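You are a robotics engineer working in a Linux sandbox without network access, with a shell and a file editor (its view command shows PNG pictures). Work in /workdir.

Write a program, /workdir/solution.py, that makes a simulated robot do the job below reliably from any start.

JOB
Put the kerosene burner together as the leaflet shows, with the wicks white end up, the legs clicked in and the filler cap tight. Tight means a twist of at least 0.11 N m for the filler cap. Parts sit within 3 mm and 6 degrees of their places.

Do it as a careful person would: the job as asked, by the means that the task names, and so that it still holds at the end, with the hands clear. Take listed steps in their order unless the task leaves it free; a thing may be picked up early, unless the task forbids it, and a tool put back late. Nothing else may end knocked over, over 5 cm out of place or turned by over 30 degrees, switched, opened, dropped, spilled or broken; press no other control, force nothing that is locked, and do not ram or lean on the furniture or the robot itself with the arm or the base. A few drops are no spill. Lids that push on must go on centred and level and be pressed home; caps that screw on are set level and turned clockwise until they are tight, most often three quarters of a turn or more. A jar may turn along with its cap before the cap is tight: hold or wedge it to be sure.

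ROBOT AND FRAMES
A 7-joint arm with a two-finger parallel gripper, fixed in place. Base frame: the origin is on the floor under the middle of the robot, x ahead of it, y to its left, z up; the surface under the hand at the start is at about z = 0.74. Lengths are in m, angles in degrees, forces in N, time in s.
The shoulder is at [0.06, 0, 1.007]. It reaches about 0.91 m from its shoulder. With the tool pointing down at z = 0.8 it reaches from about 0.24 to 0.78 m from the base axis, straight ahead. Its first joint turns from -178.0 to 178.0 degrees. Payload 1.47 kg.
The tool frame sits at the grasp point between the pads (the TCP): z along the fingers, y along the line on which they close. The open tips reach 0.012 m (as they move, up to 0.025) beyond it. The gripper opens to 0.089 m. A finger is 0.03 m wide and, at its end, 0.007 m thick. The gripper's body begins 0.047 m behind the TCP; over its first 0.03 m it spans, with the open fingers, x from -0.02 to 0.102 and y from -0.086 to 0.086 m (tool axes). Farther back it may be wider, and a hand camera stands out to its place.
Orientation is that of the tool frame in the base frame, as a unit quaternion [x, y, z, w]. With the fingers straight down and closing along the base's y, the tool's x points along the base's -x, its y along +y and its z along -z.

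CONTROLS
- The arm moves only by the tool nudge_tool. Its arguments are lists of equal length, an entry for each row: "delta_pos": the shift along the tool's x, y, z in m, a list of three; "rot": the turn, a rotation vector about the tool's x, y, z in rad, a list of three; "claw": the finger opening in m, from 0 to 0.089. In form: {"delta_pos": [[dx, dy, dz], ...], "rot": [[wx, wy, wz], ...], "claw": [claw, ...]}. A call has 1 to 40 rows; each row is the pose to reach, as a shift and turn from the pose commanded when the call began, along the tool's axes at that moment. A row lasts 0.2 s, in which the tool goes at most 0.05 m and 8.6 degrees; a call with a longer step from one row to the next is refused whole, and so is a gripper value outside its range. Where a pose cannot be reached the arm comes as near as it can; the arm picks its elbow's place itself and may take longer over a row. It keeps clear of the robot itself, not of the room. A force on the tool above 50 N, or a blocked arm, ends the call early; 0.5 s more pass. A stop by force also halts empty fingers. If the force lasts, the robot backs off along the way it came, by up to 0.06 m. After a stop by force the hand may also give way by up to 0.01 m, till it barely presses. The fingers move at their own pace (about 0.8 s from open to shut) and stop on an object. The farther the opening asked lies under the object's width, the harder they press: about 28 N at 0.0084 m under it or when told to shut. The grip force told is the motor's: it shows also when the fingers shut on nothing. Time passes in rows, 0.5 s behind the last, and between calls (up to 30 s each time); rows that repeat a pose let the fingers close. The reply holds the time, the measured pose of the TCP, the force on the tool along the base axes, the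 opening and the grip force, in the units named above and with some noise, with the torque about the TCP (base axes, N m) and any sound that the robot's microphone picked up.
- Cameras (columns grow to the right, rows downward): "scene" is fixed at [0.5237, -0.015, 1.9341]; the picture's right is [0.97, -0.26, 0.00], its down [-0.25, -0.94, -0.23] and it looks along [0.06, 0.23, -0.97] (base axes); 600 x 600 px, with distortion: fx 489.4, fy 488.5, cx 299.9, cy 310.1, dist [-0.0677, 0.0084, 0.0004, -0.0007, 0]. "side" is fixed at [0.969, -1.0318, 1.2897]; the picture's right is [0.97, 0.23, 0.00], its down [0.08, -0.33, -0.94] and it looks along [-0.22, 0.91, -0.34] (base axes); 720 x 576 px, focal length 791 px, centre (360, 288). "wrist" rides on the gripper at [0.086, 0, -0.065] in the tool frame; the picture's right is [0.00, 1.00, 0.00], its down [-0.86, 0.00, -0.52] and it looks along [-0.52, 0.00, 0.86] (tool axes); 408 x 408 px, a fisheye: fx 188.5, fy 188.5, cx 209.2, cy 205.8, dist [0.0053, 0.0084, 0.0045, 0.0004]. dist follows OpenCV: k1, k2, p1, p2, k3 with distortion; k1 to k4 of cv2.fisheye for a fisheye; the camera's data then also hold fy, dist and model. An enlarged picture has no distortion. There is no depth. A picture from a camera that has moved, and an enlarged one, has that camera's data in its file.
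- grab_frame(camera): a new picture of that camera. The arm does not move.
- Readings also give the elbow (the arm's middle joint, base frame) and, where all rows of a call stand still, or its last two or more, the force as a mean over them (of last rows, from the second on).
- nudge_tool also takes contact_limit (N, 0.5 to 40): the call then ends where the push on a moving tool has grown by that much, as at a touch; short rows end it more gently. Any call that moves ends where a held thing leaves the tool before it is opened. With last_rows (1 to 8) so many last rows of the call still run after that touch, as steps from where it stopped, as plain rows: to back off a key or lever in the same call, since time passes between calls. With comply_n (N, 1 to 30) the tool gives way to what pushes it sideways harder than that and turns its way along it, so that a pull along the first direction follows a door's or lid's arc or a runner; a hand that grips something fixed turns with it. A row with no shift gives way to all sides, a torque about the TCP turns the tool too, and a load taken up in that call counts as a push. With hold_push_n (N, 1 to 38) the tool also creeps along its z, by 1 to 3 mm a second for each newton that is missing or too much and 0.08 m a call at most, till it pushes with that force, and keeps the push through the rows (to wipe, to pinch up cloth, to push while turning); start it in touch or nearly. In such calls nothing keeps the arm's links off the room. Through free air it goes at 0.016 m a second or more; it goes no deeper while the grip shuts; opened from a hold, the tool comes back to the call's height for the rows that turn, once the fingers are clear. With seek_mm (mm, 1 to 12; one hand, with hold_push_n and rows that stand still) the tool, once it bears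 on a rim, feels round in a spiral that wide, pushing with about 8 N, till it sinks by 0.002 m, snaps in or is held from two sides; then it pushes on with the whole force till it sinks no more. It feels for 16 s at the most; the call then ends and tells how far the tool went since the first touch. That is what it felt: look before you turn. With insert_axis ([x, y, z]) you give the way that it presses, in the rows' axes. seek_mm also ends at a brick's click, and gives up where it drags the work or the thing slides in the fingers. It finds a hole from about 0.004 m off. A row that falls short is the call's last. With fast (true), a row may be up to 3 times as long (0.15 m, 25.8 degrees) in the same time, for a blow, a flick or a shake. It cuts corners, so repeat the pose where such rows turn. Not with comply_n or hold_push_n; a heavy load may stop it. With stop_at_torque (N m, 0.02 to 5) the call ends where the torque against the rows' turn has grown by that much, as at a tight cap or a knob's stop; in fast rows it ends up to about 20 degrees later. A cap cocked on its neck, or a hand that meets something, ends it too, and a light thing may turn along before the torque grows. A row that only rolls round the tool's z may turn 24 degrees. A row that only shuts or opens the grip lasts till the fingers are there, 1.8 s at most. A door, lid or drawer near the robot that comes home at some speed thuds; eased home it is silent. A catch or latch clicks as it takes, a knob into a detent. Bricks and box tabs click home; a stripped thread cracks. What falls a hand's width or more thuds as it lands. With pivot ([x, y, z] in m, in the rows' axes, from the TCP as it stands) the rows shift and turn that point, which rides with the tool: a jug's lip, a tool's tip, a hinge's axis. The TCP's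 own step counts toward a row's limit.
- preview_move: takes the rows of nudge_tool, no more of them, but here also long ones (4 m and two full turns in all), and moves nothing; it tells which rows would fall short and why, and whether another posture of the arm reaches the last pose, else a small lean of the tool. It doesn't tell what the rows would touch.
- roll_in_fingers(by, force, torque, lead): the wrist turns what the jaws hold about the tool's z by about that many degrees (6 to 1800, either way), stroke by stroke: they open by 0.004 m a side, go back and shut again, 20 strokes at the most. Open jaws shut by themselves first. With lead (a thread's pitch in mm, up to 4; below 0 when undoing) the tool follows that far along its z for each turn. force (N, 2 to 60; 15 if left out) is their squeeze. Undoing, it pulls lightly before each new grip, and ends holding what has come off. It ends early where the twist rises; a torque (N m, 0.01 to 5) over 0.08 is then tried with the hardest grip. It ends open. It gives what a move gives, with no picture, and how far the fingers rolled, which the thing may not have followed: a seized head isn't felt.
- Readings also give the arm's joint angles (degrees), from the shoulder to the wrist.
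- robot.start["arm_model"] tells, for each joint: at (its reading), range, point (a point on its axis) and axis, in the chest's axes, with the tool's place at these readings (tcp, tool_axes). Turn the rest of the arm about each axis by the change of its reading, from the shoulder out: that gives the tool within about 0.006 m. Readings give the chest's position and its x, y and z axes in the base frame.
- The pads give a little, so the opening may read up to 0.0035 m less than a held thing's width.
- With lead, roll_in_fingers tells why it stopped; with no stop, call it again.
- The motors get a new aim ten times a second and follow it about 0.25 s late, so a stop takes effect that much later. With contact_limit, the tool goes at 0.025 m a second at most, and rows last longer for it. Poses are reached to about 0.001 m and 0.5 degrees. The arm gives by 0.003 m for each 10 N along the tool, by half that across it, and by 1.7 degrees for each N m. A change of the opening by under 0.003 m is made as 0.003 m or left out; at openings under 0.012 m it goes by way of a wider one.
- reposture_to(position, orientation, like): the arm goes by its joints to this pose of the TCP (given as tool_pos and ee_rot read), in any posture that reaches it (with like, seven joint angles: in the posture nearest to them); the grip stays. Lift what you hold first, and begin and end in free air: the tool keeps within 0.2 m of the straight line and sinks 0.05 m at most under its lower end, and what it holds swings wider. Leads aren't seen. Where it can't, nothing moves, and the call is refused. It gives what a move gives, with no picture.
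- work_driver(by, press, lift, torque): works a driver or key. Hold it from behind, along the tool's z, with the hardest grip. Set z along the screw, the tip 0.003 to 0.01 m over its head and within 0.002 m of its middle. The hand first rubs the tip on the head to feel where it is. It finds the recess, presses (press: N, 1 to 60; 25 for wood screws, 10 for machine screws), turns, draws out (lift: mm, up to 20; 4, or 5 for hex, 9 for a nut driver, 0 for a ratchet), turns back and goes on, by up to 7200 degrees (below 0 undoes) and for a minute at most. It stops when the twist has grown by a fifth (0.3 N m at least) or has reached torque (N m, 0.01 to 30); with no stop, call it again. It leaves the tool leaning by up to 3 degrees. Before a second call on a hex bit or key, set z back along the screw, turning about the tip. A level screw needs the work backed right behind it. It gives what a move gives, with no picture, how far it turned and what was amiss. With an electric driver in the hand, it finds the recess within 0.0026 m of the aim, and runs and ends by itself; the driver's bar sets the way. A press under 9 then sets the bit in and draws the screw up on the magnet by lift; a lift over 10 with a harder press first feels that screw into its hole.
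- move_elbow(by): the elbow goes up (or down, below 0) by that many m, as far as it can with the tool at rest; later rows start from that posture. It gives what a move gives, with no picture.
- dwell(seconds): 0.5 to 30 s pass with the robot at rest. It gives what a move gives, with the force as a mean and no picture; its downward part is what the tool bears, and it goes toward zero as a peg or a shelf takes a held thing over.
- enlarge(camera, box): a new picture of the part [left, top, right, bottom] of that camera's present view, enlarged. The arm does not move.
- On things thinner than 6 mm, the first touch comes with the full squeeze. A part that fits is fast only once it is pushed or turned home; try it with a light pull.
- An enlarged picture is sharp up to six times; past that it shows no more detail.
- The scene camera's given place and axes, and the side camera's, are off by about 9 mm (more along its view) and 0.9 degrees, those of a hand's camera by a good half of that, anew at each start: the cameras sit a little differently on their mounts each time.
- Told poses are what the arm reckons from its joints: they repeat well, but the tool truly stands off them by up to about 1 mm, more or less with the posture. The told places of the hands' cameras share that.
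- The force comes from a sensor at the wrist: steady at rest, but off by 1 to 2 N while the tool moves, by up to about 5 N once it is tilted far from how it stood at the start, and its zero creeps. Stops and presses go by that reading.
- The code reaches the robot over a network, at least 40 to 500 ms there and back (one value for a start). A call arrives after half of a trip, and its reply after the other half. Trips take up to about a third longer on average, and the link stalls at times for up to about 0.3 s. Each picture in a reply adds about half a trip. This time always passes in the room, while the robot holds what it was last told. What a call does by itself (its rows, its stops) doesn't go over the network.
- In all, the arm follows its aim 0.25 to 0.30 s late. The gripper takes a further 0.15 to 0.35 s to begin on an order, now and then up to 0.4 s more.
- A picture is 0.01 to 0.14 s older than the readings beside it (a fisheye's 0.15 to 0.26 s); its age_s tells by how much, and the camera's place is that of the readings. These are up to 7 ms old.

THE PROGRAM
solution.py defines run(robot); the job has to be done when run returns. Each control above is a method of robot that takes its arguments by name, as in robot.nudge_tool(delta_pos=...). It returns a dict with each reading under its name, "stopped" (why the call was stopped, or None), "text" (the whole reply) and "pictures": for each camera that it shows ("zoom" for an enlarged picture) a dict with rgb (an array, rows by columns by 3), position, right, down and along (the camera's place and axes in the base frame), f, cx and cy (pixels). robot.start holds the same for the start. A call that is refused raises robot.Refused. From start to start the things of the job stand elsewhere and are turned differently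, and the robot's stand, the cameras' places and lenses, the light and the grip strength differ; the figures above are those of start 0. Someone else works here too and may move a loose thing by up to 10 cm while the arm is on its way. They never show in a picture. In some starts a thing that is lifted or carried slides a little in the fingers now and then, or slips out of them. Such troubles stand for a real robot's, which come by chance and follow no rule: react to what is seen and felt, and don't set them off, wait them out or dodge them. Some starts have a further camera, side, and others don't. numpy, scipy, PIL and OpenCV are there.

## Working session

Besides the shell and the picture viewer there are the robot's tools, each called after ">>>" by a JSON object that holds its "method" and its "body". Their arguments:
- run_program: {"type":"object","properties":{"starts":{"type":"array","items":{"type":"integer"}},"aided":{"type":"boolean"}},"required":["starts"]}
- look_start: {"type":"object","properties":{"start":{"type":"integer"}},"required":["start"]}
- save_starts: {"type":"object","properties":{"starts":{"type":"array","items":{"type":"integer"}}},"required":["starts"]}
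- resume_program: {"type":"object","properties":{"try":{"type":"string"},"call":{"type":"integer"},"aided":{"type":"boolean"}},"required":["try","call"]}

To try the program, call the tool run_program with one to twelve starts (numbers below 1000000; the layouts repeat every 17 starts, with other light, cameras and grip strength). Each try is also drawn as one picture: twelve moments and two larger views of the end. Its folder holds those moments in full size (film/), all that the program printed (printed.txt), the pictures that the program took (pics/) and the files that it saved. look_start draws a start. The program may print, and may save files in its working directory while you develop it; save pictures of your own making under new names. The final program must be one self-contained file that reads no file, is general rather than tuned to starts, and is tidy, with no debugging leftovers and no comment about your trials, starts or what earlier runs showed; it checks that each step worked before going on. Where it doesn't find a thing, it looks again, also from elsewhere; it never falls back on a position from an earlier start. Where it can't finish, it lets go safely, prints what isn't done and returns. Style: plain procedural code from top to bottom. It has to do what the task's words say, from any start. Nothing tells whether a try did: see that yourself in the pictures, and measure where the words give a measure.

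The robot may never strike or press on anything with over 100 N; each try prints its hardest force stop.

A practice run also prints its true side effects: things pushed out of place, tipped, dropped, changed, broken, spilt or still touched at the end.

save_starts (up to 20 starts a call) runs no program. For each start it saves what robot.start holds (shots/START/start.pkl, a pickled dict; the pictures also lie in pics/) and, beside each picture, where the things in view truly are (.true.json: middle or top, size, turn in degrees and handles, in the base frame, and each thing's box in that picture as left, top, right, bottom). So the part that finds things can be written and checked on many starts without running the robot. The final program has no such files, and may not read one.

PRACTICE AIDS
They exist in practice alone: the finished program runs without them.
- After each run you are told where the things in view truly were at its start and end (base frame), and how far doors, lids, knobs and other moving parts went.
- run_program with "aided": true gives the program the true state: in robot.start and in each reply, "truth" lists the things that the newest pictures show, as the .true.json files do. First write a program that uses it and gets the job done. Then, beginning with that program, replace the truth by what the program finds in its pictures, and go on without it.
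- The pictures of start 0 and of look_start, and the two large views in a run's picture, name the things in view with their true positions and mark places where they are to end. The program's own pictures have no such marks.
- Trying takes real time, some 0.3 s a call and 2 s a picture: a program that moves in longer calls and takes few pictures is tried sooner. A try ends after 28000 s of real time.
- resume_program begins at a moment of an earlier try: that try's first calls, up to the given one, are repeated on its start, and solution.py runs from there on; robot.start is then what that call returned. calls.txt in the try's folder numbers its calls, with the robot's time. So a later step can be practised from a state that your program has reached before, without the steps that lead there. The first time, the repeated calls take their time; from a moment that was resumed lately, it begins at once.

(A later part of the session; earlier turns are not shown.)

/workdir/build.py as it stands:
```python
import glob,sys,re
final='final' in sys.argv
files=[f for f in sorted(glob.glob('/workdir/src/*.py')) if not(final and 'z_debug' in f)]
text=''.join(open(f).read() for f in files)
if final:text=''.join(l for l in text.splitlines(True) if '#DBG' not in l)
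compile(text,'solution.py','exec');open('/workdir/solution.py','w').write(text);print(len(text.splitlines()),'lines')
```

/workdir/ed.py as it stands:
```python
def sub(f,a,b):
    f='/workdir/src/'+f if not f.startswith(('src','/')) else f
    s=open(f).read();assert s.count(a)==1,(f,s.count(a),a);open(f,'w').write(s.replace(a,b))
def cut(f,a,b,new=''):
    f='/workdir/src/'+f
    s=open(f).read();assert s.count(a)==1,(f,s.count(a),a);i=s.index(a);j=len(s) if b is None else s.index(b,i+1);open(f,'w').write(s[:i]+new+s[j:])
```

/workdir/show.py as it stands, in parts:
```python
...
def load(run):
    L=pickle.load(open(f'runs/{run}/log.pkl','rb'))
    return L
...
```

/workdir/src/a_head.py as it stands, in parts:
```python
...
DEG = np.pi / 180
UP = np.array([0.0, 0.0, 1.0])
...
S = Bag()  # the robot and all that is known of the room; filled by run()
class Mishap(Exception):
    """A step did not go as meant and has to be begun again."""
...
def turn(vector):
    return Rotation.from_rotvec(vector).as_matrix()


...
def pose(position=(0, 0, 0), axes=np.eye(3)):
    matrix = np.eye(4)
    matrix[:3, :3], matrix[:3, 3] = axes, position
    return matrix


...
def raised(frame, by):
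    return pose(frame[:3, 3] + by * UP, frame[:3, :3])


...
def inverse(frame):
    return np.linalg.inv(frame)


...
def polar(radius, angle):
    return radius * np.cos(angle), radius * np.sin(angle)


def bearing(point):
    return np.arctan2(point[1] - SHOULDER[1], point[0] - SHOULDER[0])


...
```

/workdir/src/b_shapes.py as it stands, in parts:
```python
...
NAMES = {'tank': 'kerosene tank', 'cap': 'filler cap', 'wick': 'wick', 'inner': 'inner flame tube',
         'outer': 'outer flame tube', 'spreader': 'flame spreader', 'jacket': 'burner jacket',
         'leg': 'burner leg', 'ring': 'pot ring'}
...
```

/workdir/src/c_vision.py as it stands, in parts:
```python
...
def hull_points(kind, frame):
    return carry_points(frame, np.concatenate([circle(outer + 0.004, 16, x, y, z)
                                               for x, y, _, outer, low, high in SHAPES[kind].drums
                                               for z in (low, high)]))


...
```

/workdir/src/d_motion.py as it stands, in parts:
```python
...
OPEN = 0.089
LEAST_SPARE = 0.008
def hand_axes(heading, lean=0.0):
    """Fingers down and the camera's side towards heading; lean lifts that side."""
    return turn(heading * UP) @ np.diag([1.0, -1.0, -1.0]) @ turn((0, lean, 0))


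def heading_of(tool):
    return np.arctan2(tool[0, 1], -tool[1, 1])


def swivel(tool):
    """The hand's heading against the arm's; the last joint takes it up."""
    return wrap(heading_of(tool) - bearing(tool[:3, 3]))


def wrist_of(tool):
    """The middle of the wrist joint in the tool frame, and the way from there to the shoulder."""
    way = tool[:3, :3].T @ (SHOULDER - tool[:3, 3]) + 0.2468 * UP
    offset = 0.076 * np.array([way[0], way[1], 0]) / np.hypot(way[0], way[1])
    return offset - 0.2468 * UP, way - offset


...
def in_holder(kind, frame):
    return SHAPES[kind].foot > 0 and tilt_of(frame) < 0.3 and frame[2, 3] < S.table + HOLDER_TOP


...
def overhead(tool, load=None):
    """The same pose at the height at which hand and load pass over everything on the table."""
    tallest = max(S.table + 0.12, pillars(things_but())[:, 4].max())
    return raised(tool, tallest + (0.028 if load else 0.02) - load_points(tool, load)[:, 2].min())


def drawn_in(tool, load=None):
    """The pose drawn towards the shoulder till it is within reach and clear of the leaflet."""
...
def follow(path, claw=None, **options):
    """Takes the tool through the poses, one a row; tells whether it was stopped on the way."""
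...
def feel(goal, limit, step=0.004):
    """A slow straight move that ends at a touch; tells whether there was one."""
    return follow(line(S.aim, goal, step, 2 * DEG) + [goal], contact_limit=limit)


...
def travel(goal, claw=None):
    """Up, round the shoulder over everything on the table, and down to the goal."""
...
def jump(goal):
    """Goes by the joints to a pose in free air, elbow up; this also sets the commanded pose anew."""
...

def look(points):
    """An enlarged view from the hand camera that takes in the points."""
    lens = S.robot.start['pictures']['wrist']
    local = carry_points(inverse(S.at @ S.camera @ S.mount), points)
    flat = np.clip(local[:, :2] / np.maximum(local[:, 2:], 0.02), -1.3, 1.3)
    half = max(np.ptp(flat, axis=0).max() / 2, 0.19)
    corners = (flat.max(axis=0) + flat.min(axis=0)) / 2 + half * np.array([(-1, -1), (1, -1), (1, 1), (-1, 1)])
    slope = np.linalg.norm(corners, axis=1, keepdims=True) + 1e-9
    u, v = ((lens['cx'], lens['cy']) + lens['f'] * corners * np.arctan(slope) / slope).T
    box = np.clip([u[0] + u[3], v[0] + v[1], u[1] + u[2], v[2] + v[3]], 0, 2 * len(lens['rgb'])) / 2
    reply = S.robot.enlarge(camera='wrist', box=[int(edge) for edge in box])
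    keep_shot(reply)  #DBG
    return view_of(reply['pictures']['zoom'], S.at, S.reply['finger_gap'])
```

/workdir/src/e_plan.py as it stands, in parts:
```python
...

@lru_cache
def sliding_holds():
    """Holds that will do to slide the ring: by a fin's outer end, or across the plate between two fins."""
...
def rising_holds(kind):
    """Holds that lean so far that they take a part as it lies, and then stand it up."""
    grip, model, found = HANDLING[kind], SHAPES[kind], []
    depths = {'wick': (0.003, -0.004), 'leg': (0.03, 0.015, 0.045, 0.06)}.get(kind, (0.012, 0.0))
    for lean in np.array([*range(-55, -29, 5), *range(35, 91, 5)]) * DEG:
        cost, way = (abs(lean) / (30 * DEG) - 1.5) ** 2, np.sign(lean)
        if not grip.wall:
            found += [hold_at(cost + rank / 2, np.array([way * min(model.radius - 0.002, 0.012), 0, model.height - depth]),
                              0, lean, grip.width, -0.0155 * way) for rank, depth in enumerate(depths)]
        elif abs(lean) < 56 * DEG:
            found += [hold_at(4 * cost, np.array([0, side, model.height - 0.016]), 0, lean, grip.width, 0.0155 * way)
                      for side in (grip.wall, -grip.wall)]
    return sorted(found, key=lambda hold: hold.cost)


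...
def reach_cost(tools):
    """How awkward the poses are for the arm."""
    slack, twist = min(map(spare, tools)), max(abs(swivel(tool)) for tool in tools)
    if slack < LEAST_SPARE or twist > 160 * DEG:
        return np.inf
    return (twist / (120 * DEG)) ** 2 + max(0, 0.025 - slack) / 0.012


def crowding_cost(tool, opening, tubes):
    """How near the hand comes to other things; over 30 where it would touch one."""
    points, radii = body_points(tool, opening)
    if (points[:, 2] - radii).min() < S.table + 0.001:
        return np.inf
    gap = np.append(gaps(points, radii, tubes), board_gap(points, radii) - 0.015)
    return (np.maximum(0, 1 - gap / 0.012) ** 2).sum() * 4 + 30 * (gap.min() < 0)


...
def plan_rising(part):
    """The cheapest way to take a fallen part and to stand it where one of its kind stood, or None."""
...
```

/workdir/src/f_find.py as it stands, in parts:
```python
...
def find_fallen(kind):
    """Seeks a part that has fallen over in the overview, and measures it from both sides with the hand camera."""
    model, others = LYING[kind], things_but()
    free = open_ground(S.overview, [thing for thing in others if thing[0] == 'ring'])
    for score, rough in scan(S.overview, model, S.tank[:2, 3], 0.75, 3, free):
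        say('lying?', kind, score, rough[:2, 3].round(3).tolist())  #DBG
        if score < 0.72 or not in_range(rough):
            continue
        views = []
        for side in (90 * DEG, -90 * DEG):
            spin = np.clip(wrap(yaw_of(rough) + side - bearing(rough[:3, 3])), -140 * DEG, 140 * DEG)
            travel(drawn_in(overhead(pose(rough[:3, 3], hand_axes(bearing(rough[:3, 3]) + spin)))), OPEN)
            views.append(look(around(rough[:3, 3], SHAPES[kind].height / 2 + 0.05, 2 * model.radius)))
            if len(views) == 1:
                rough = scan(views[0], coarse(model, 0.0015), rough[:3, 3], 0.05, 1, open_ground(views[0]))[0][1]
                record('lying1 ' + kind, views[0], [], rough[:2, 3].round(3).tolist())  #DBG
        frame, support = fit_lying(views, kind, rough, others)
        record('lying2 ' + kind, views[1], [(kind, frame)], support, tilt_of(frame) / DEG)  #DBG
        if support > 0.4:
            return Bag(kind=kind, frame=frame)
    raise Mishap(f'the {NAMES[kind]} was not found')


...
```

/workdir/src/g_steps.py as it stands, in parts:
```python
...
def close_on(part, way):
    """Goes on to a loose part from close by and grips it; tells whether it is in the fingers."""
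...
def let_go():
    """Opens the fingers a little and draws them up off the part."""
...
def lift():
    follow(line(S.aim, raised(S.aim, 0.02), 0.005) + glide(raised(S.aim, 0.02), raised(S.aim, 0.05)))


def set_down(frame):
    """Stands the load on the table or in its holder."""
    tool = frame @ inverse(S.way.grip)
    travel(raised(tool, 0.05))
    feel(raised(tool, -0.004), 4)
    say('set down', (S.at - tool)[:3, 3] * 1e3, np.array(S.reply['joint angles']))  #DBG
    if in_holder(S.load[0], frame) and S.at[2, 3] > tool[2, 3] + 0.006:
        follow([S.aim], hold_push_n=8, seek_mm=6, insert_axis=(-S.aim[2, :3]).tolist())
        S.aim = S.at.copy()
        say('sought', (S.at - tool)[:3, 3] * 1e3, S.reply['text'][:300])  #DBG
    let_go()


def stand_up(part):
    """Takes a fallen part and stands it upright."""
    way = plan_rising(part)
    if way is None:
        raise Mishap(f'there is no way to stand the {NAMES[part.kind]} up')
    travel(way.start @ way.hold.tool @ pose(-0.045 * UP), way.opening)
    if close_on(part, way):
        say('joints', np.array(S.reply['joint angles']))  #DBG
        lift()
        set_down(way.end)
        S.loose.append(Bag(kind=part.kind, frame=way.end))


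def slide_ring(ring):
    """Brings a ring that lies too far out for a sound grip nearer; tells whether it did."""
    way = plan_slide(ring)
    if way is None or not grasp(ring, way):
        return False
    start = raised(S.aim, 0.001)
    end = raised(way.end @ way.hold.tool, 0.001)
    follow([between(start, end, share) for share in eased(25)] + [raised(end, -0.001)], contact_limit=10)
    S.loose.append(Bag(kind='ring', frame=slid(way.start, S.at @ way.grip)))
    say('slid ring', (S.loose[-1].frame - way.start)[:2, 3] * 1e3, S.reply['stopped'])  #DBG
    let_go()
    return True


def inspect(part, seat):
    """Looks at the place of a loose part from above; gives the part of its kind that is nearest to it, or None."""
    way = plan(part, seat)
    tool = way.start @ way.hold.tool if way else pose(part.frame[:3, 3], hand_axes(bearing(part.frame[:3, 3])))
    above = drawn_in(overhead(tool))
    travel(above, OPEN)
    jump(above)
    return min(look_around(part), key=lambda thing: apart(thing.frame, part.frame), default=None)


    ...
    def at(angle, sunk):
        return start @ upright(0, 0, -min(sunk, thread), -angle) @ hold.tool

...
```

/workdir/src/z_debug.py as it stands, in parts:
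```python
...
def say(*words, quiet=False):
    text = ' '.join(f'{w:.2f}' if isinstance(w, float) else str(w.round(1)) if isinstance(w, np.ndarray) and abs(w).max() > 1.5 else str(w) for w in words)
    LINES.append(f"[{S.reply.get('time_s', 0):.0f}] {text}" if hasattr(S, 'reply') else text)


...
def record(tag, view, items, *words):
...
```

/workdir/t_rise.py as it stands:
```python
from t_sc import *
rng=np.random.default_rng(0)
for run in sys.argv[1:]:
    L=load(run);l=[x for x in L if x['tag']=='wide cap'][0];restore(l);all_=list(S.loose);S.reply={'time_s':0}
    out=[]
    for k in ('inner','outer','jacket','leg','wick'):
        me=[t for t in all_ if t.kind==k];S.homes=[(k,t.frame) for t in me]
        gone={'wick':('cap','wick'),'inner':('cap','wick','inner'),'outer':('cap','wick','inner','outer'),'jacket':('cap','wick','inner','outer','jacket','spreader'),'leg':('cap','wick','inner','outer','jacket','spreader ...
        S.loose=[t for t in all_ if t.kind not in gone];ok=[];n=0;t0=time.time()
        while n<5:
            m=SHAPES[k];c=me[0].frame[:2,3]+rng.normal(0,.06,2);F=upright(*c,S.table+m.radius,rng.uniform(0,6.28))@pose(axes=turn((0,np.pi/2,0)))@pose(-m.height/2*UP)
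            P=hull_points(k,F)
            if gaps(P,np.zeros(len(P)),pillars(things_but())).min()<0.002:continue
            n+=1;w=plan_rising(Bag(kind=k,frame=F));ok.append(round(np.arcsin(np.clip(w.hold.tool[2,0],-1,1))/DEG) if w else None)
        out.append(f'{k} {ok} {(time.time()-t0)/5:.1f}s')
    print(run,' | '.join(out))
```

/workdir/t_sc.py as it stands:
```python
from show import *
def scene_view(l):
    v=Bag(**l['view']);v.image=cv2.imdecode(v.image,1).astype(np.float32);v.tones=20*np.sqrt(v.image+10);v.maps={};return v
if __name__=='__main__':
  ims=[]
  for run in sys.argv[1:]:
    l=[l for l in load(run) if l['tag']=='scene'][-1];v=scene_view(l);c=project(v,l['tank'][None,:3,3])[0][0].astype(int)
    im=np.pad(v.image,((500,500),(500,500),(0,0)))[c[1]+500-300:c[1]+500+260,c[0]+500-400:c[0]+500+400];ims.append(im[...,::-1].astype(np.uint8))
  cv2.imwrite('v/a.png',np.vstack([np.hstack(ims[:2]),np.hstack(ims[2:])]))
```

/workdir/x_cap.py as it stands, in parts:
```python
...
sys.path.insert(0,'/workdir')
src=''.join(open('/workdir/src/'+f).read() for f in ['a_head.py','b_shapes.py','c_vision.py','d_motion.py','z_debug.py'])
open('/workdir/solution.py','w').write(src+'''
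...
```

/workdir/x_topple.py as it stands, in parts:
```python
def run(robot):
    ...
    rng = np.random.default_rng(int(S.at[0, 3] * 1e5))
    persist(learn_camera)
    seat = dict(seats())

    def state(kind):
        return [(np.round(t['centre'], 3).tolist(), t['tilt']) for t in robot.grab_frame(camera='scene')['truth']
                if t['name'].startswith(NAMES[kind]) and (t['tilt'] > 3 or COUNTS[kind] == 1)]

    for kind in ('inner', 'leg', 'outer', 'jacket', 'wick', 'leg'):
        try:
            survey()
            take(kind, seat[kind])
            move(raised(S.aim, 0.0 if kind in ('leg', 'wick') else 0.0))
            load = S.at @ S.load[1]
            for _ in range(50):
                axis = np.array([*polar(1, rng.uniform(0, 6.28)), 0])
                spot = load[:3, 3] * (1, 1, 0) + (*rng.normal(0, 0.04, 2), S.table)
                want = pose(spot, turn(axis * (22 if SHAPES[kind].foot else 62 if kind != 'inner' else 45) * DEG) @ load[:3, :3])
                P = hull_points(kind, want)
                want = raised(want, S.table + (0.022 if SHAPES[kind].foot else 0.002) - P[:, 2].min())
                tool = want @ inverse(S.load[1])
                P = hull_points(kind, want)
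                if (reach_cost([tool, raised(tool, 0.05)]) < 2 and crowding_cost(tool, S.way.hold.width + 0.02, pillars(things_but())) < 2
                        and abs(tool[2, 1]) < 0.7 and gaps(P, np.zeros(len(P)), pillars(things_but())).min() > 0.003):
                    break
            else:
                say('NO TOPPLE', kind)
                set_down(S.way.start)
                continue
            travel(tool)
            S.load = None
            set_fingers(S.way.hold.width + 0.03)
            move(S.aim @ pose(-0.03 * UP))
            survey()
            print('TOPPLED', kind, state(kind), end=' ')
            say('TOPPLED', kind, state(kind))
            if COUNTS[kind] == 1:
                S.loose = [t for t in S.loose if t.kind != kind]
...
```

```bash
cd /workdir && python3 t_plan.py 1 3 10 13 16 > v/plan_before.txt 2>&1; python3 - <<'EOF'
from ed import *
sub('d_motion.py','''@lru_cache
def hand_points''','''def wrist_bend(tool):
    """How far the hand is bent down or aside against the forearm; below 0 the wrist would have to flip."""
    way = -tool[:3, :3] @ wrist_of(tool)[1]
    length, outwards = np.linalg.norm(way), np.arctan2(way[1], way[0])
    slope = (np.arccos(-way[2] / length) - 12.7 * DEG
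             - np.arccos(np.clip((length ** 2 + 0.3513 ** 2 - 0.2977 ** 2) / (2 * length * 0.3513), -1, 1)))
    x, y, z = tool[:3, 2] @ turn(outwards * UP)
    return -x * np.cos(slope) - z * np.sin(slope) + 0.3 * abs(y)


@lru_cache
def hand_points''')
cut('e_plan.py',"    slack, twist = min(map","def crowding_cost",'''    slack, twist = min(map(spare, tools)), max(abs(swivel(tool)) for tool in tools)
    if slack < LEAST_SPARE or twist > 160 * DEG or min(map(wrist_bend, tools)) < 0.05:
        return np.inf
    return (twist / (120 * DEG)) ** 2 + max(0, 0.025 - slack) / 0.012 + (max(0, slack - 0.35) / 0.05) ** 2


''')
sub('e_plan.py',"{'wick': (0.003, -0.004),","{'wick': (0.012, 0.004),")
sub('d_motion.py',"def look(points):",'''def go_above(tool, claw=None):
    """Goes high above a pose and sets the arm's posture anew."""
    above = drawn_in(overhead(tool, S.load), S.load)
    travel(above, claw)
    jump(above)


def unleaned(tool):
    return pose(tool[:3, 3], hand_axes(heading_of(tool)))


def look(points):''')
sub('g_steps.py','''    above = drawn_in(overhead(tool))
    travel(above, OPEN)
    jump(above)
''','''    go_above(tool, OPEN)
''')
sub('f_find.py',"travel(drawn_in(overhead(pose(rough[:3, 3], hand_axes(bearing(rough[:3, 3]) + spin)))), OPEN)","go_above(pose(rough[:3, 3], hand_axes(bearing(rough[:3, 3]) + spin)), OPEN)")
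sub('f_find.py',"        if support > 0.4:\n            return Bag(","        if support > 0.33:\n            return Bag(")
cut('g_steps.py',"def set_down(frame):","def slide_ring(",'''def set_down(frame):
    """Stands the load on the table or in its holder, trying round about if it lands beside the hole."""
    tool = frame @ inverse(S.way.grip)
    travel(raised(tool, 0.05))
    record('down', look(np.concatenate([hull_points(S.load[0], S.at @ S.load[1]), hull_points(S.load[0], frame)])), [(S.load[0], S.at @ S.load[1]), (S.load[0], frame)])  #DBG
    for attempt in range(30 if in_holder(S.load[0], frame) else 1):
        aim = pose((*polar(0.0009 * np.sqrt(attempt), attempt * 137.5 * DEG), 0)) @ tool
        if attempt:
            follow([raised(S.aim, 0.004), raised(aim, S.aim[2, 3] + 0.004 - aim[2, 3])])
        feel(raised(aim, -0.004), 3)
        say('set down', attempt, (S.at - tool)[:3, 3] * 1e3, np.array(S.reply['joint angles']), quiet=True)  #DBG
        if S.at[2, 3] < tool[2, 3] + 0.007:
            break
    let_go()


def stand_up(part):
    """Takes a fallen part and stands it upright; the hand swivels only while its fingers point down."""
    way = plan_rising(part)
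    if way is None:
        raise Mishap(f'there is no way to stand the {NAMES[part.kind]} up')
    start, end = way.start @ way.hold.tool, way.end @ way.hold.tool
    go_above(unleaned(start))
    travel(start @ pose(-0.045 * UP), way.opening)
    if close_on(part, way):
        say('joints', np.array(S.reply['joint angles']))  #DBG
        lift()
        go_above(unleaned(start))
        go_above(unleaned(end))
        set_down(way.end)
        S.loose.append(Bag(kind=part.kind, frame=way.end))
        go_above(unleaned(end))


''')
EOF
python3 t_plan.py 1 3 10 13 16 > v/plan_after.txt 2>&1; diff v/plan_before.txt v/plan_after.txt | cut -c1-330 | head -20; python3 - <<'EOF'
from t_sc import *
L=load('014_start61')+load('014_start47')
print([(round(np.degrees(np.arcsin(min(1,wrist_bend(l['tool']))))),round(l['q'][5]),round(l['q'][4])) for l in L if 'q' in l and l['q'][5]<45])
EOF
python3 t_rise.py 014_start47 014_start52 014_start55 014_start61
```

```text
[(26, 26, 1), (32, 32, -1), (28, 27, -7), (46, 44, -6), (30, 28, -10), (38, 35, 16), (16, 16, -26), (29, 29, -1), (11, 11, -3), (32, 31, 11), (37, 36, 1), (43, 43, 1), (29, 28, -2), (42, 42, 0), (28, 32, -44), (6, 5, -18), (40, 37, -7), (25, 25, -2), (16, 15, -6), (39, 37, -3), (18, 18, -1), (33, 33, 0), (40, 40, 0), (40, 40, 0), (40, 40, -2), (42, 42, -1), (43, 43, 0), (42, 42, 0), (30, 30, 1), (24, 23, -8), (22, 22, -7), (23, 23, -7), (39, 39, -1), (33, 32, 1)]
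014_start47 inner [-40, 50, -30, -45, 65] 0.4s | outer [-50, -45, -45, -55, -55] 0.2s | jacket [-45, 45, 45, 55, -45] 0.2s | leg [None, 85, -30, 65, 90] 0.3s | wick [65, -50, None, 80, None] 3.7s
014_start52 inner [None, -55, -35, -50, 60] 0.5s | outer [-45, -45, -45, -50, -55] 0.2s | jacket [-45, 45, -50, -45, -45] 0.2s | leg [None, None, 50, 85, 50] 0.2s | wick [None, 65, None, -30, 80] 2.8s
014_start55 inner [-40, 80, None, -55, 65] 0.3s | outer [-45, None, 50, 45, -45] 0.2s | jacket [45, 45, 45, -45, -45] 0.3s | leg [None, 90, None, -55, -30] 0.3s | wick [None, -30, 80, 50, 65] 2.8s
014_start61 inner [50, -45, -45, -45, 50] 0.3s | outer [45, 45, -55, -45, -45] 0.3s | jacket [-45, 45, -45, 45, -45] 0.2s | leg [75, None, -30, -40, None] 0.4s | wick [None, 75, None, None, 55] 1.8s
```

```bash
cd /workdir && sed -i 's/(22 if SHAPES\[kind\].foot else 62 if kind != .inner. else 45)/(22 if SHAPES[kind].foot else 75 if kind != "inner" else 50)/; s/for _ in range(50):/for _ in range(400):/' x_topple.py && sed -i "s/for kind in ('inner', 'leg', 'outer', 'jacket', 'wick', 'leg'):/for kind in ('inner', 'leg', 'outer', 'leg', 'jacket', 'wick'):/; s/            travel(tool)/            go_above(unleaned(tool)); travel(tool)/" x_topple.py && python3 build.py && cat x_topple.py >> solution.py
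```

```text
1794 lines
```

>>> {"method": "run_program", "body": {"starts": [0,5,7,10,11,13], "aided": true}}

```text
start 0: the program ran to its end; ended at 625 s after 302 calls; force stops 0; side effects: ks leg0 on the floor; picture: runs/016_start0/film.png
truly, at the start (base frame, m): kerosene tank middle [0.631, 0.272, 0.788], turned -36.0 degrees; wick tube middle [0.396, 0.474, 0.771], turned -69.0 degrees; wick tube middle [0.412, 0.435, 0.771], turned -69.0 degrees; wick tube middle [0.427, 0.396, 0.771], turned -69.0 degrees; wick tube middle [0.435, 0.49, 0.771], turned -69.0 degrees; wick tube middle [0.451, 0.45, 0.771], turned -69.0 degrees; wick tube middle [0.466, 0.411, 0.771], turned -69.0 degrees; inner flame tube middle [0.266, 0.532, 0.775], turned -16.0 degrees; outer flame tube middle [0.57, 0.527, 0.778], turned -126.0 degrees; burner jacket middle [0.337, 0.655, 0.788], turned 169.0 degrees; flame spreader middle [0.848, -0.158, 0.752], turned 173.0 degrees; pot ring middle [0.884, 0.083, 0.756], turned -57.0 degrees; burner leg middle [0.666, 0.018, 0.813], turned -39.0 degrees; burner leg middle [0.705, -0.014, 0.813], turned -39.0 degrees; burner leg middle [0.744, -0.045, 0.813], turned -39.0 degrees; filler cap middle [0.555, 0.091, 0.748], turned -95.0 degrees
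truly, at the end (base frame, m): kerosene tank middle [0.631, 0.272, 0.788], turned -36.0 degrees; wick tube middle [0.396, 0.474, 0.771], turned -69.0 degrees; wick tube middle [0.412, 0.435, 0.771], turned -69.0 degrees; wick tube middle [0.427, 0.396, 0.771], turned 100.0 degrees; wick tube middle [0.435, 0.49, 0.771], turned -69.0 degrees; wick tube middle [0.451, 0.45, 0.771], turned -69.0 degrees; wick tube middle [0.466, 0.411, 0.771], turned -69.0 degrees; inner flame tube middle [0.261, 0.328, 0.766], turned -71.0 degrees; outer flame tube middle [0.569, 0.527, 0.778], turned -126.0 degrees; burner jacket middle [0.287, 0.651, 0.788], turned 129.0 degrees; flame spreader middle [0.848, -0.158, 0.752], turned 173.0 degrees; pot ring middle [0.884, 0.083, 0.756], turned -57.0 degrees; burner leg middle [0.573, 0.057, 0.008], turned -164.0 degrees; burner leg middle [0.705, -0.014, 0.813], turned -38.0 degrees; burner leg middle [0.744, -0.045, 0.813], turned -38.0 degrees; filler cap middle [0.555, 0.091, 0.748], turned -95.0 degrees
TOPPLED inner [([0.261, 0.328, 0.766], 90)] MISHAP the inner flame tube was not found
TOPPLED leg [([0.595, 0.114, 0.748], 90)] -> []
TOPPLED leg [([0.573, 0.057, 0.008], 90)] MISHAP the burner leg was not found
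TOPPLED jacket [([0.283, 0.652, 0.801], 90)] -> [([0.287, 0.651, 0.788], 0)]
TOPPLED wick [([0.298, 0.499, 0.746], 90)] -> []
fitted 0 time 624.4

start 5: the program ran to its end; ended at 645 s after 298 calls; force stops 0; side effects: none; picture: runs/016_start5/film.png
truly, at the start (base frame, m): kerosene tank middle [0.578, 0.25, 0.788], turned -48.0 degrees; wick tube middle [0.261, 0.317, 0.771], turned -40.0 degrees; wick tube middle [0.293, 0.29, 0.771], turned -40.0 degrees; wick tube middle [0.326, 0.263, 0.771], turned -40.0 degrees; wick tube middle [0.288, 0.349, 0.771], turned -40.0 degrees; wick tube middle [0.32, 0.322, 0.771], turned -40.0 degrees; wick tube middle [0.352, 0.295, 0.771], turned -40.0 degrees; inner flame tube middle [0.286, 0.457, 0.775], turned 137.0 degrees; outer flame tube middle [0.521, 0.49, 0.778], turned -112.0 degrees; burner jacket middle [0.422, 0.657, 0.788], turned -38.0 degrees; flame spreader middle [0.772, -0.171, 0.752], turned -89.0 degrees; pot ring middle [0.824, 0.102, 0.756], turned -48.0 degrees; burner leg middle [0.604, 0.029, 0.813], turned -42.0 degrees; burner leg middle [0.641, -0.004, 0.813], turned -42.0 degrees; burner leg middle [0.678, -0.038, 0.813], turned -42.0 degrees; filler cap middle [0.725, -0.083, 0.748], turned 76.0 degrees
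truly, at the end (base frame, m): kerosene tank middle [0.578, 0.25, 0.788], turned -48.0 degrees; wick tube middle [0.261, 0.317, 0.771], turned -40.0 degrees; wick tube middle [0.352, 0.355, 0.767], turned -10.0 degrees; wick tube middle [0.326, 0.263, 0.771], turned -40.0 degrees; wick tube middle [0.288, 0.349, 0.771], turned -40.0 degrees; wick tube middle [0.32, 0.322, 0.771], turned -40.0 degrees; wick tube middle [0.352, 0.295, 0.771], turned -40.0 degrees; inner flame tube middle [0.231, 0.427, 0.775], turned 96.0 degrees; outer flame tube middle [0.523, 0.49, 0.778], turned -111.0 degrees; burner jacket middle [0.424, 0.659, 0.788], turned -38.0 degrees; flame spreader middle [0.772, -0.171, 0.752], turned -89.0 degrees; pot ring middle [0.824, 0.102, 0.756], turned -48.0 degrees; burner leg middle [0.675, 0.126, 0.748], turned -29.0 degrees; burner leg middle [0.641, -0.003, 0.813], turned -42.0 degrees; burner leg middle [0.677, -0.037, 0.813], turned -42.0 degrees; filler cap middle [0.725, -0.083, 0.748], turned 76.0 degrees
TOPPLED inner [([0.227, 0.475, 0.766], 90)] -> [([0.231, 0.427, 0.775], 180)]
TOPPLED leg [([0.495, 0.076, 0.748], 90)] -> []
TOPPLED leg [([0.675, 0.126, 0.748], 90)] MISHAP there is no way to stand the burner leg up
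TOPPLED wick [] MISHAP the wick was not found
fitted 0 time 645.0

start 7: the program ran to its end; ended at 597 s after 314 calls; force stops 0; side effects: ks inner on the floor; picture: runs/016_start7/film.png
truly, at the start (base frame, m): kerosene tank middle [0.415, 0.405, 0.788], turned 130.0 degrees; wick tube middle [0.201, 0.58, 0.771], turned -65.0 degrees; wick tube middle [0.219, 0.542, 0.771], turned -65.0 degrees; wick tube middle [0.236, 0.504, 0.771], turned -65.0 degrees; wick tube middle [0.239, 0.598, 0.771], turned -65.0 degrees; wick tube middle [0.257, 0.56, 0.771], turned -65.0 degrees; wick tube middle [0.274, 0.522, 0.771], turned -65.0 degrees; inner flame tube middle [0.033, 0.518, 0.775], turned -25.0 degrees; outer flame tube middle [0.345, 0.64, 0.778], turned -33.0 degrees; burner jacket middle [0.087, 0.666, 0.788], turned 8.0 degrees; flame spreader middle [0.645, 0.037, 0.752], turned 64.0 degrees; pot ring middle [0.713, 0.237, 0.756], turned -41.0 degrees; burner leg middle [0.485, 0.192, 0.813], turned -47.0 degrees; burner leg middle [0.519, 0.156, 0.813], turned -47.0 degrees; burner leg middle [0.553, 0.119, 0.813], turned -47.0 degrees; filler cap middle [0.563, -0.009, 0.748], turned 32.0 degrees
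truly, at the end (base frame, m): kerosene tank middle [0.415, 0.405, 0.788], turned 130.0 degrees; wick tube middle [0.198, 0.551, 0.771], turned -51.0 degrees; wick tube middle [0.217, 0.514, 0.771], turned -57.0 degrees; wick tube middle [0.236, 0.476, 0.771], turned -136.0 degrees; wick tube middle [0.234, 0.567, 0.772], turned -47.0 degrees; wick tube middle [0.254, 0.534, 0.771], turned -57.0 degrees; wick tube middle [0.274, 0.497, 0.771], turned -49.0 degrees; inner flame tube middle [-0.226, 0.216, 0.026], turned -128.0 degrees; outer flame tube middle [0.349, 0.638, 0.778], turned -34.0 degrees; burner jacket middle [0.34, 1.107, 0.801], turned -101.0 degrees; flame spreader middle [0.645, 0.037, 0.752], turned 64.0 degrees; pot ring middle [0.713, 0.237, 0.756], turned -41.0 degrees; burner leg middle [0.424, 0.248, 0.747], turned 133.0 degrees; burner leg middle [0.384, 0.172, 0.747], turned 148.0 degrees; burner leg middle [0.553, 0.119, 0.813], turned -47.0 degrees; filler cap middle [0.563, -0.009, 0.748], turned 32.0 degrees
TOPPLED inner [([-0.226, 0.216, 0.026], 90)] MISHAP the inner flame tube was not found
TOPPLED leg [([0.424, 0.248, 0.747], 90)] MISHAP there is no way to stand the burner leg up
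TOPPLED leg [([0.424, 0.248, 0.747], 90), ([0.384, 0.172, 0.747], 90)] MISHAP there is no way to stand the burner leg up
TOPPLED jacket [([0.34, 1.107, 0.801], 90)] MISHAP the burner jacket was not found
TOPPLED wick [([0.279, 0.454, 0.757], 62), ([0.234, 0.567, 0.772], 12)] -> [([0.234, 0.567, 0.772], 12)]
fitted 0 time 596.3

start 10: the program ran to its end; ended at 492 s after 253 calls; force stops 0; side effects: ks leg0 on the floor; ks leg1 on the floor; picture: runs/016_start10/film.png
truly, at the start (base frame, m): kerosene tank middle [0.634, -0.304, 0.788], turned -168.0 degrees; wick tube middle [0.502, 0.133, 0.771], turned -106.0 degrees; wick tube middle [0.49, 0.093, 0.771], turned -106.0 degrees; wick tube middle [0.479, 0.052, 0.771], turned -106.0 degrees; wick tube middle [0.542, 0.122, 0.771], turned -106.0 degrees; wick tube middle [0.531, 0.081, 0.771], turned -106.0 degrees; wick tube middle [0.519, 0.041, 0.771], turned -106.0 degrees; inner flame tube middle [0.458, 0.208, 0.775], turned -177.0 degrees; outer flame tube middle [0.688, -0.085, 0.778], turned -97.0 degrees; burner jacket middle [0.692, 0.197, 0.788], turned -152.0 degrees; flame spreader middle [0.425, -0.666, 0.752], turned -53.0 degrees; pot ring middle [0.598, -0.632, 0.756], turned 179.0 degrees; burner leg middle [0.412, -0.427, 0.813], turned -93.0 degrees; burner leg middle [0.409, -0.477, 0.813], turned -93.0 degrees; burner leg middle [0.406, -0.527, 0.813], turned -93.0 degrees; filler cap middle [0.454, -0.149, 0.748], turned -69.0 degrees
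truly, at the end (base frame, m): kerosene tank middle [0.634, -0.304, 0.788], turned -168.0 degrees; wick tube middle [0.502, 0.133, 0.771], turned -106.0 degrees; wick tube middle [0.49, 0.093, 0.771], turned -106.0 degrees; wick tube middle [0.536, -0.005, 0.767], turned -136.0 degrees; wick tube middle [0.542, 0.122, 0.771], turned -106.0 degrees; wick tube middle [0.531, 0.081, 0.771], turned -106.0 degrees; wick tube middle [0.519, 0.041, 0.771], turned -106.0 degrees; inner flame tube middle [0.458, 0.209, 0.775], turned 149.0 degrees; outer flame tube middle [0.69, -0.085, 0.778], turned -95.0 degrees; burner jacket middle [0.701, 0.229, 0.788], turned -110.0 degrees; flame spreader middle [0.425, -0.666, 0.752], turned -53.0 degrees; pot ring middle [0.598, -0.632, 0.756], turned 179.0 degrees; burner leg middle [-0.107, -0.242, 0.008], turned -94.0 degrees; burner leg middle [0.424, -0.412, 0.008], turned -53.0 degrees; burner leg middle [0.406, -0.527, 0.813], turned -93.0 degrees; filler cap middle [0.454, -0.149, 0.748], turned -69.0 degrees
TOPPLED inner [([0.448, 0.205, 0.766], 90)] -> [([0.458, 0.209, 0.775], 0)]
TOPPLED leg [([-0.107, -0.242, 0.008], 90)] MISHAP the burner leg was not found
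TOPPLED leg [([-0.107, -0.242, 0.008], 90), ([0.424, -0.412, 0.008], 90)] MISHAP the burner leg was not found
TOPPLED jacket [([0.701, 0.229, 0.788], 0)] MISHAP the burner jacket was not found
TOPPLED wick [] MISHAP the wick was not found
fitted 0 time 492.0

start 11: the program ran to its end; ended at 617 s after 298 calls; force stops 0; side effects: ks wick1 on the floor; ks outer on the floor; ks leg0 on the floor; picture: runs/016_start11/film.png
truly, at the start (base frame, m): kerosene tank middle [0.568, 0.146, 0.788], turned 44.0 degrees; wick tube middle [0.243, 0.248, 0.771], turned -41.0 degrees; wick tube middle [0.275, 0.22, 0.771], turned -41.0 degrees; wick tube middle [0.307, 0.193, 0.771], turned -41.0 degrees; wick tube middle [0.27, 0.28, 0.771], turned -41.0 degrees; wick tube middle [0.302, 0.252, 0.771], turned -41.0 degrees; wick tube middle [0.334, 0.225, 0.771], turned -41.0 degrees; inner flame tube middle [0.333, 0.47, 0.775], turned 136.0 degrees; outer flame tube middle [0.47, 0.351, 0.778], turned 67.0 degrees; burner jacket middle [0.508, 0.546, 0.788], turned 149.0 degrees; flame spreader middle [0.754, -0.264, 0.752], turned 151.0 degrees; pot ring middle [0.857, 0.009, 0.756], turned -27.0 degrees; burner leg middle [0.61, -0.067, 0.813], turned -46.0 degrees; burner leg middle [0.645, -0.103, 0.813], turned -46.0 degrees; burner leg middle [0.68, -0.139, 0.813], turned -46.0 degrees; filler cap middle [0.524, -0.073, 0.748], turned 128.0 degrees
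truly, at the end (base frame, m): kerosene tank middle [0.568, 0.146, 0.788], turned 44.0 degrees; wick tube middle [0.243, 0.248, 0.771], turned -41.0 degrees; wick tube middle [1.115, -0.644, 0.006], turned -14.0 degrees; wick tube middle [0.307, 0.193, 0.771], turned -41.0 degrees; wick tube middle [0.27, 0.28, 0.771], turned -41.0 degrees; wick tube middle [0.302, 0.252, 0.771], turned -41.0 degrees; wick tube middle [0.334, 0.225, 0.771], turned -41.0 degrees; inner flame tube middle [0.281, 0.488, 0.775], turned 179.0 degrees; outer flame tube middle [0.184, -0.41, 0.038], turned 41.0 degrees; burner jacket middle [0.55, 0.393, 0.788], turned 53.0 degrees; flame spreader middle [0.754, -0.264, 0.752], turned 151.0 degrees; pot ring middle [0.857, 0.009, 0.756], turned -27.0 degrees; burner leg middle [0.721, -0.235, 0.008], turned -114.0 degrees; burner leg middle [0.609, -0.069, 0.813], turned 115.0 degrees; burner leg middle [0.68, -0.139, 0.813], turned -45.0 degrees; filler cap middle [0.516, -0.07, 0.748], turned 129.0 degrees
TOPPLED inner [([0.284, 0.488, 0.766], 90)] -> [([0.281, 0.488, 0.775], 0)]
TOPPLED leg [([0.721, -0.235, 0.008], 90)] MISHAP the burner leg was not found
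TOPPLED outer [([0.184, -0.41, 0.038], 0)] MISHAP the outer flame tube was not found
TOPPLED leg [([0.721, -0.235, 0.008], 90), ([0.655, -0.091, 0.767], 90)] -> [([0.721, -0.235, 0.008], 90)]
TOPPLED jacket [([0.55, 0.393, 0.788], 0)] MISHAP the burner jacket was not found
TOPPLED wick [([1.115, -0.644, 0.006], 90)] MISHAP the wick was not found
fitted 0 time 617.0

start 13: the program ran to its end; ended at 709 s after 279 calls; force stops 0; side effects: ks leg0 on the floor; ks leg1 on the floor; picture: runs/016_start13/film.png
truly, at the start (base frame, m): kerosene tank middle [0.629, 0.262, 0.788], turned -60.0 degrees; wick tube middle [0.32, 0.351, 0.771], turned -44.0 degrees; wick tube middle [0.35, 0.322, 0.771], turned -44.0 degrees; wick tube middle [0.38, 0.292, 0.771], turned -44.0 degrees; wick tube middle [0.349, 0.381, 0.771], turned -44.0 degrees; wick tube middle [0.379, 0.352, 0.771], turned -44.0 degrees; wick tube middle [0.409, 0.323, 0.771], turned -44.0 degrees; inner flame tube middle [0.347, 0.547, 0.775], turned 100.0 degrees; outer flame tube middle [0.479, 0.461, 0.778], turned -130.0 degrees; burner jacket middle [0.433, 0.676, 0.788], turned -1.0 degrees; flame spreader middle [0.849, -0.192, 0.752], turned 8.0 degrees; pot ring middle [0.894, 0.048, 0.756], turned -147.0 degrees; burner leg middle [0.66, 0.015, 0.813], turned -40.0 degrees; burner leg middle [0.698, -0.017, 0.813], turned -40.0 degrees; burner leg middle [0.736, -0.049, 0.813], turned -40.0 degrees; filler cap middle [0.472, 0.143, 0.748], turned 103.0 degrees
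truly, at the end (base frame, m): 
TOPPLED inner [([0.269, 0.461, 0.766], 90)] -> []
TOPPLED leg [] MISHAP the burner leg was not found
TOPPLED leg [] MISHAP the burner leg was not found
TOPPLED jacket [] MISHAP the burner jacket was not found
TOPPLED wick [] MISHAP the wick was not found
fitted 0 time 708.3
```

```bash
cd /workdir; ls; wc -l src/*; ls runs | tail
```

```text
boards.pkl
build.py
c1.py
cal.pkl
dev.py
ed.py
geo.py
lib0.py
mont.py
o1
o2
old
pics
runs
shots
show.py
skin_leg.npy
skin_wick.npy
solution.py
src
start0
strips.pkl
t_band.py
t_bench.py
t_cal.py
t_cal2.py
t_cal3.py
t_feat.py
t_lie.py
t_lie2.py
t_lie3.py
t_load.py
t_moves.py
t_near.py
t_plan.py
t_prof.py
t_rise.py
t_rise2.py
t_sc.py
t_skin.py
t_sur.py
t_true.py
t_wr.py
v
x1.pkl
x2.pkl
x_cap.py
x_drop.py
x_topple.py
   95 src/a_head.py
  172 src/b_shapes.py
  409 src/c_vision.py
  267 src/d_motion.py
  211 src/e_plan.py
  240 src/f_find.py
  361 src/g_steps.py
   39 src/z_debug.py
 1794 total
015_start1
015_start3
015_start4
015_start8
016_start0
016_start10
016_start11
016_start13
016_start5
016_start7
```

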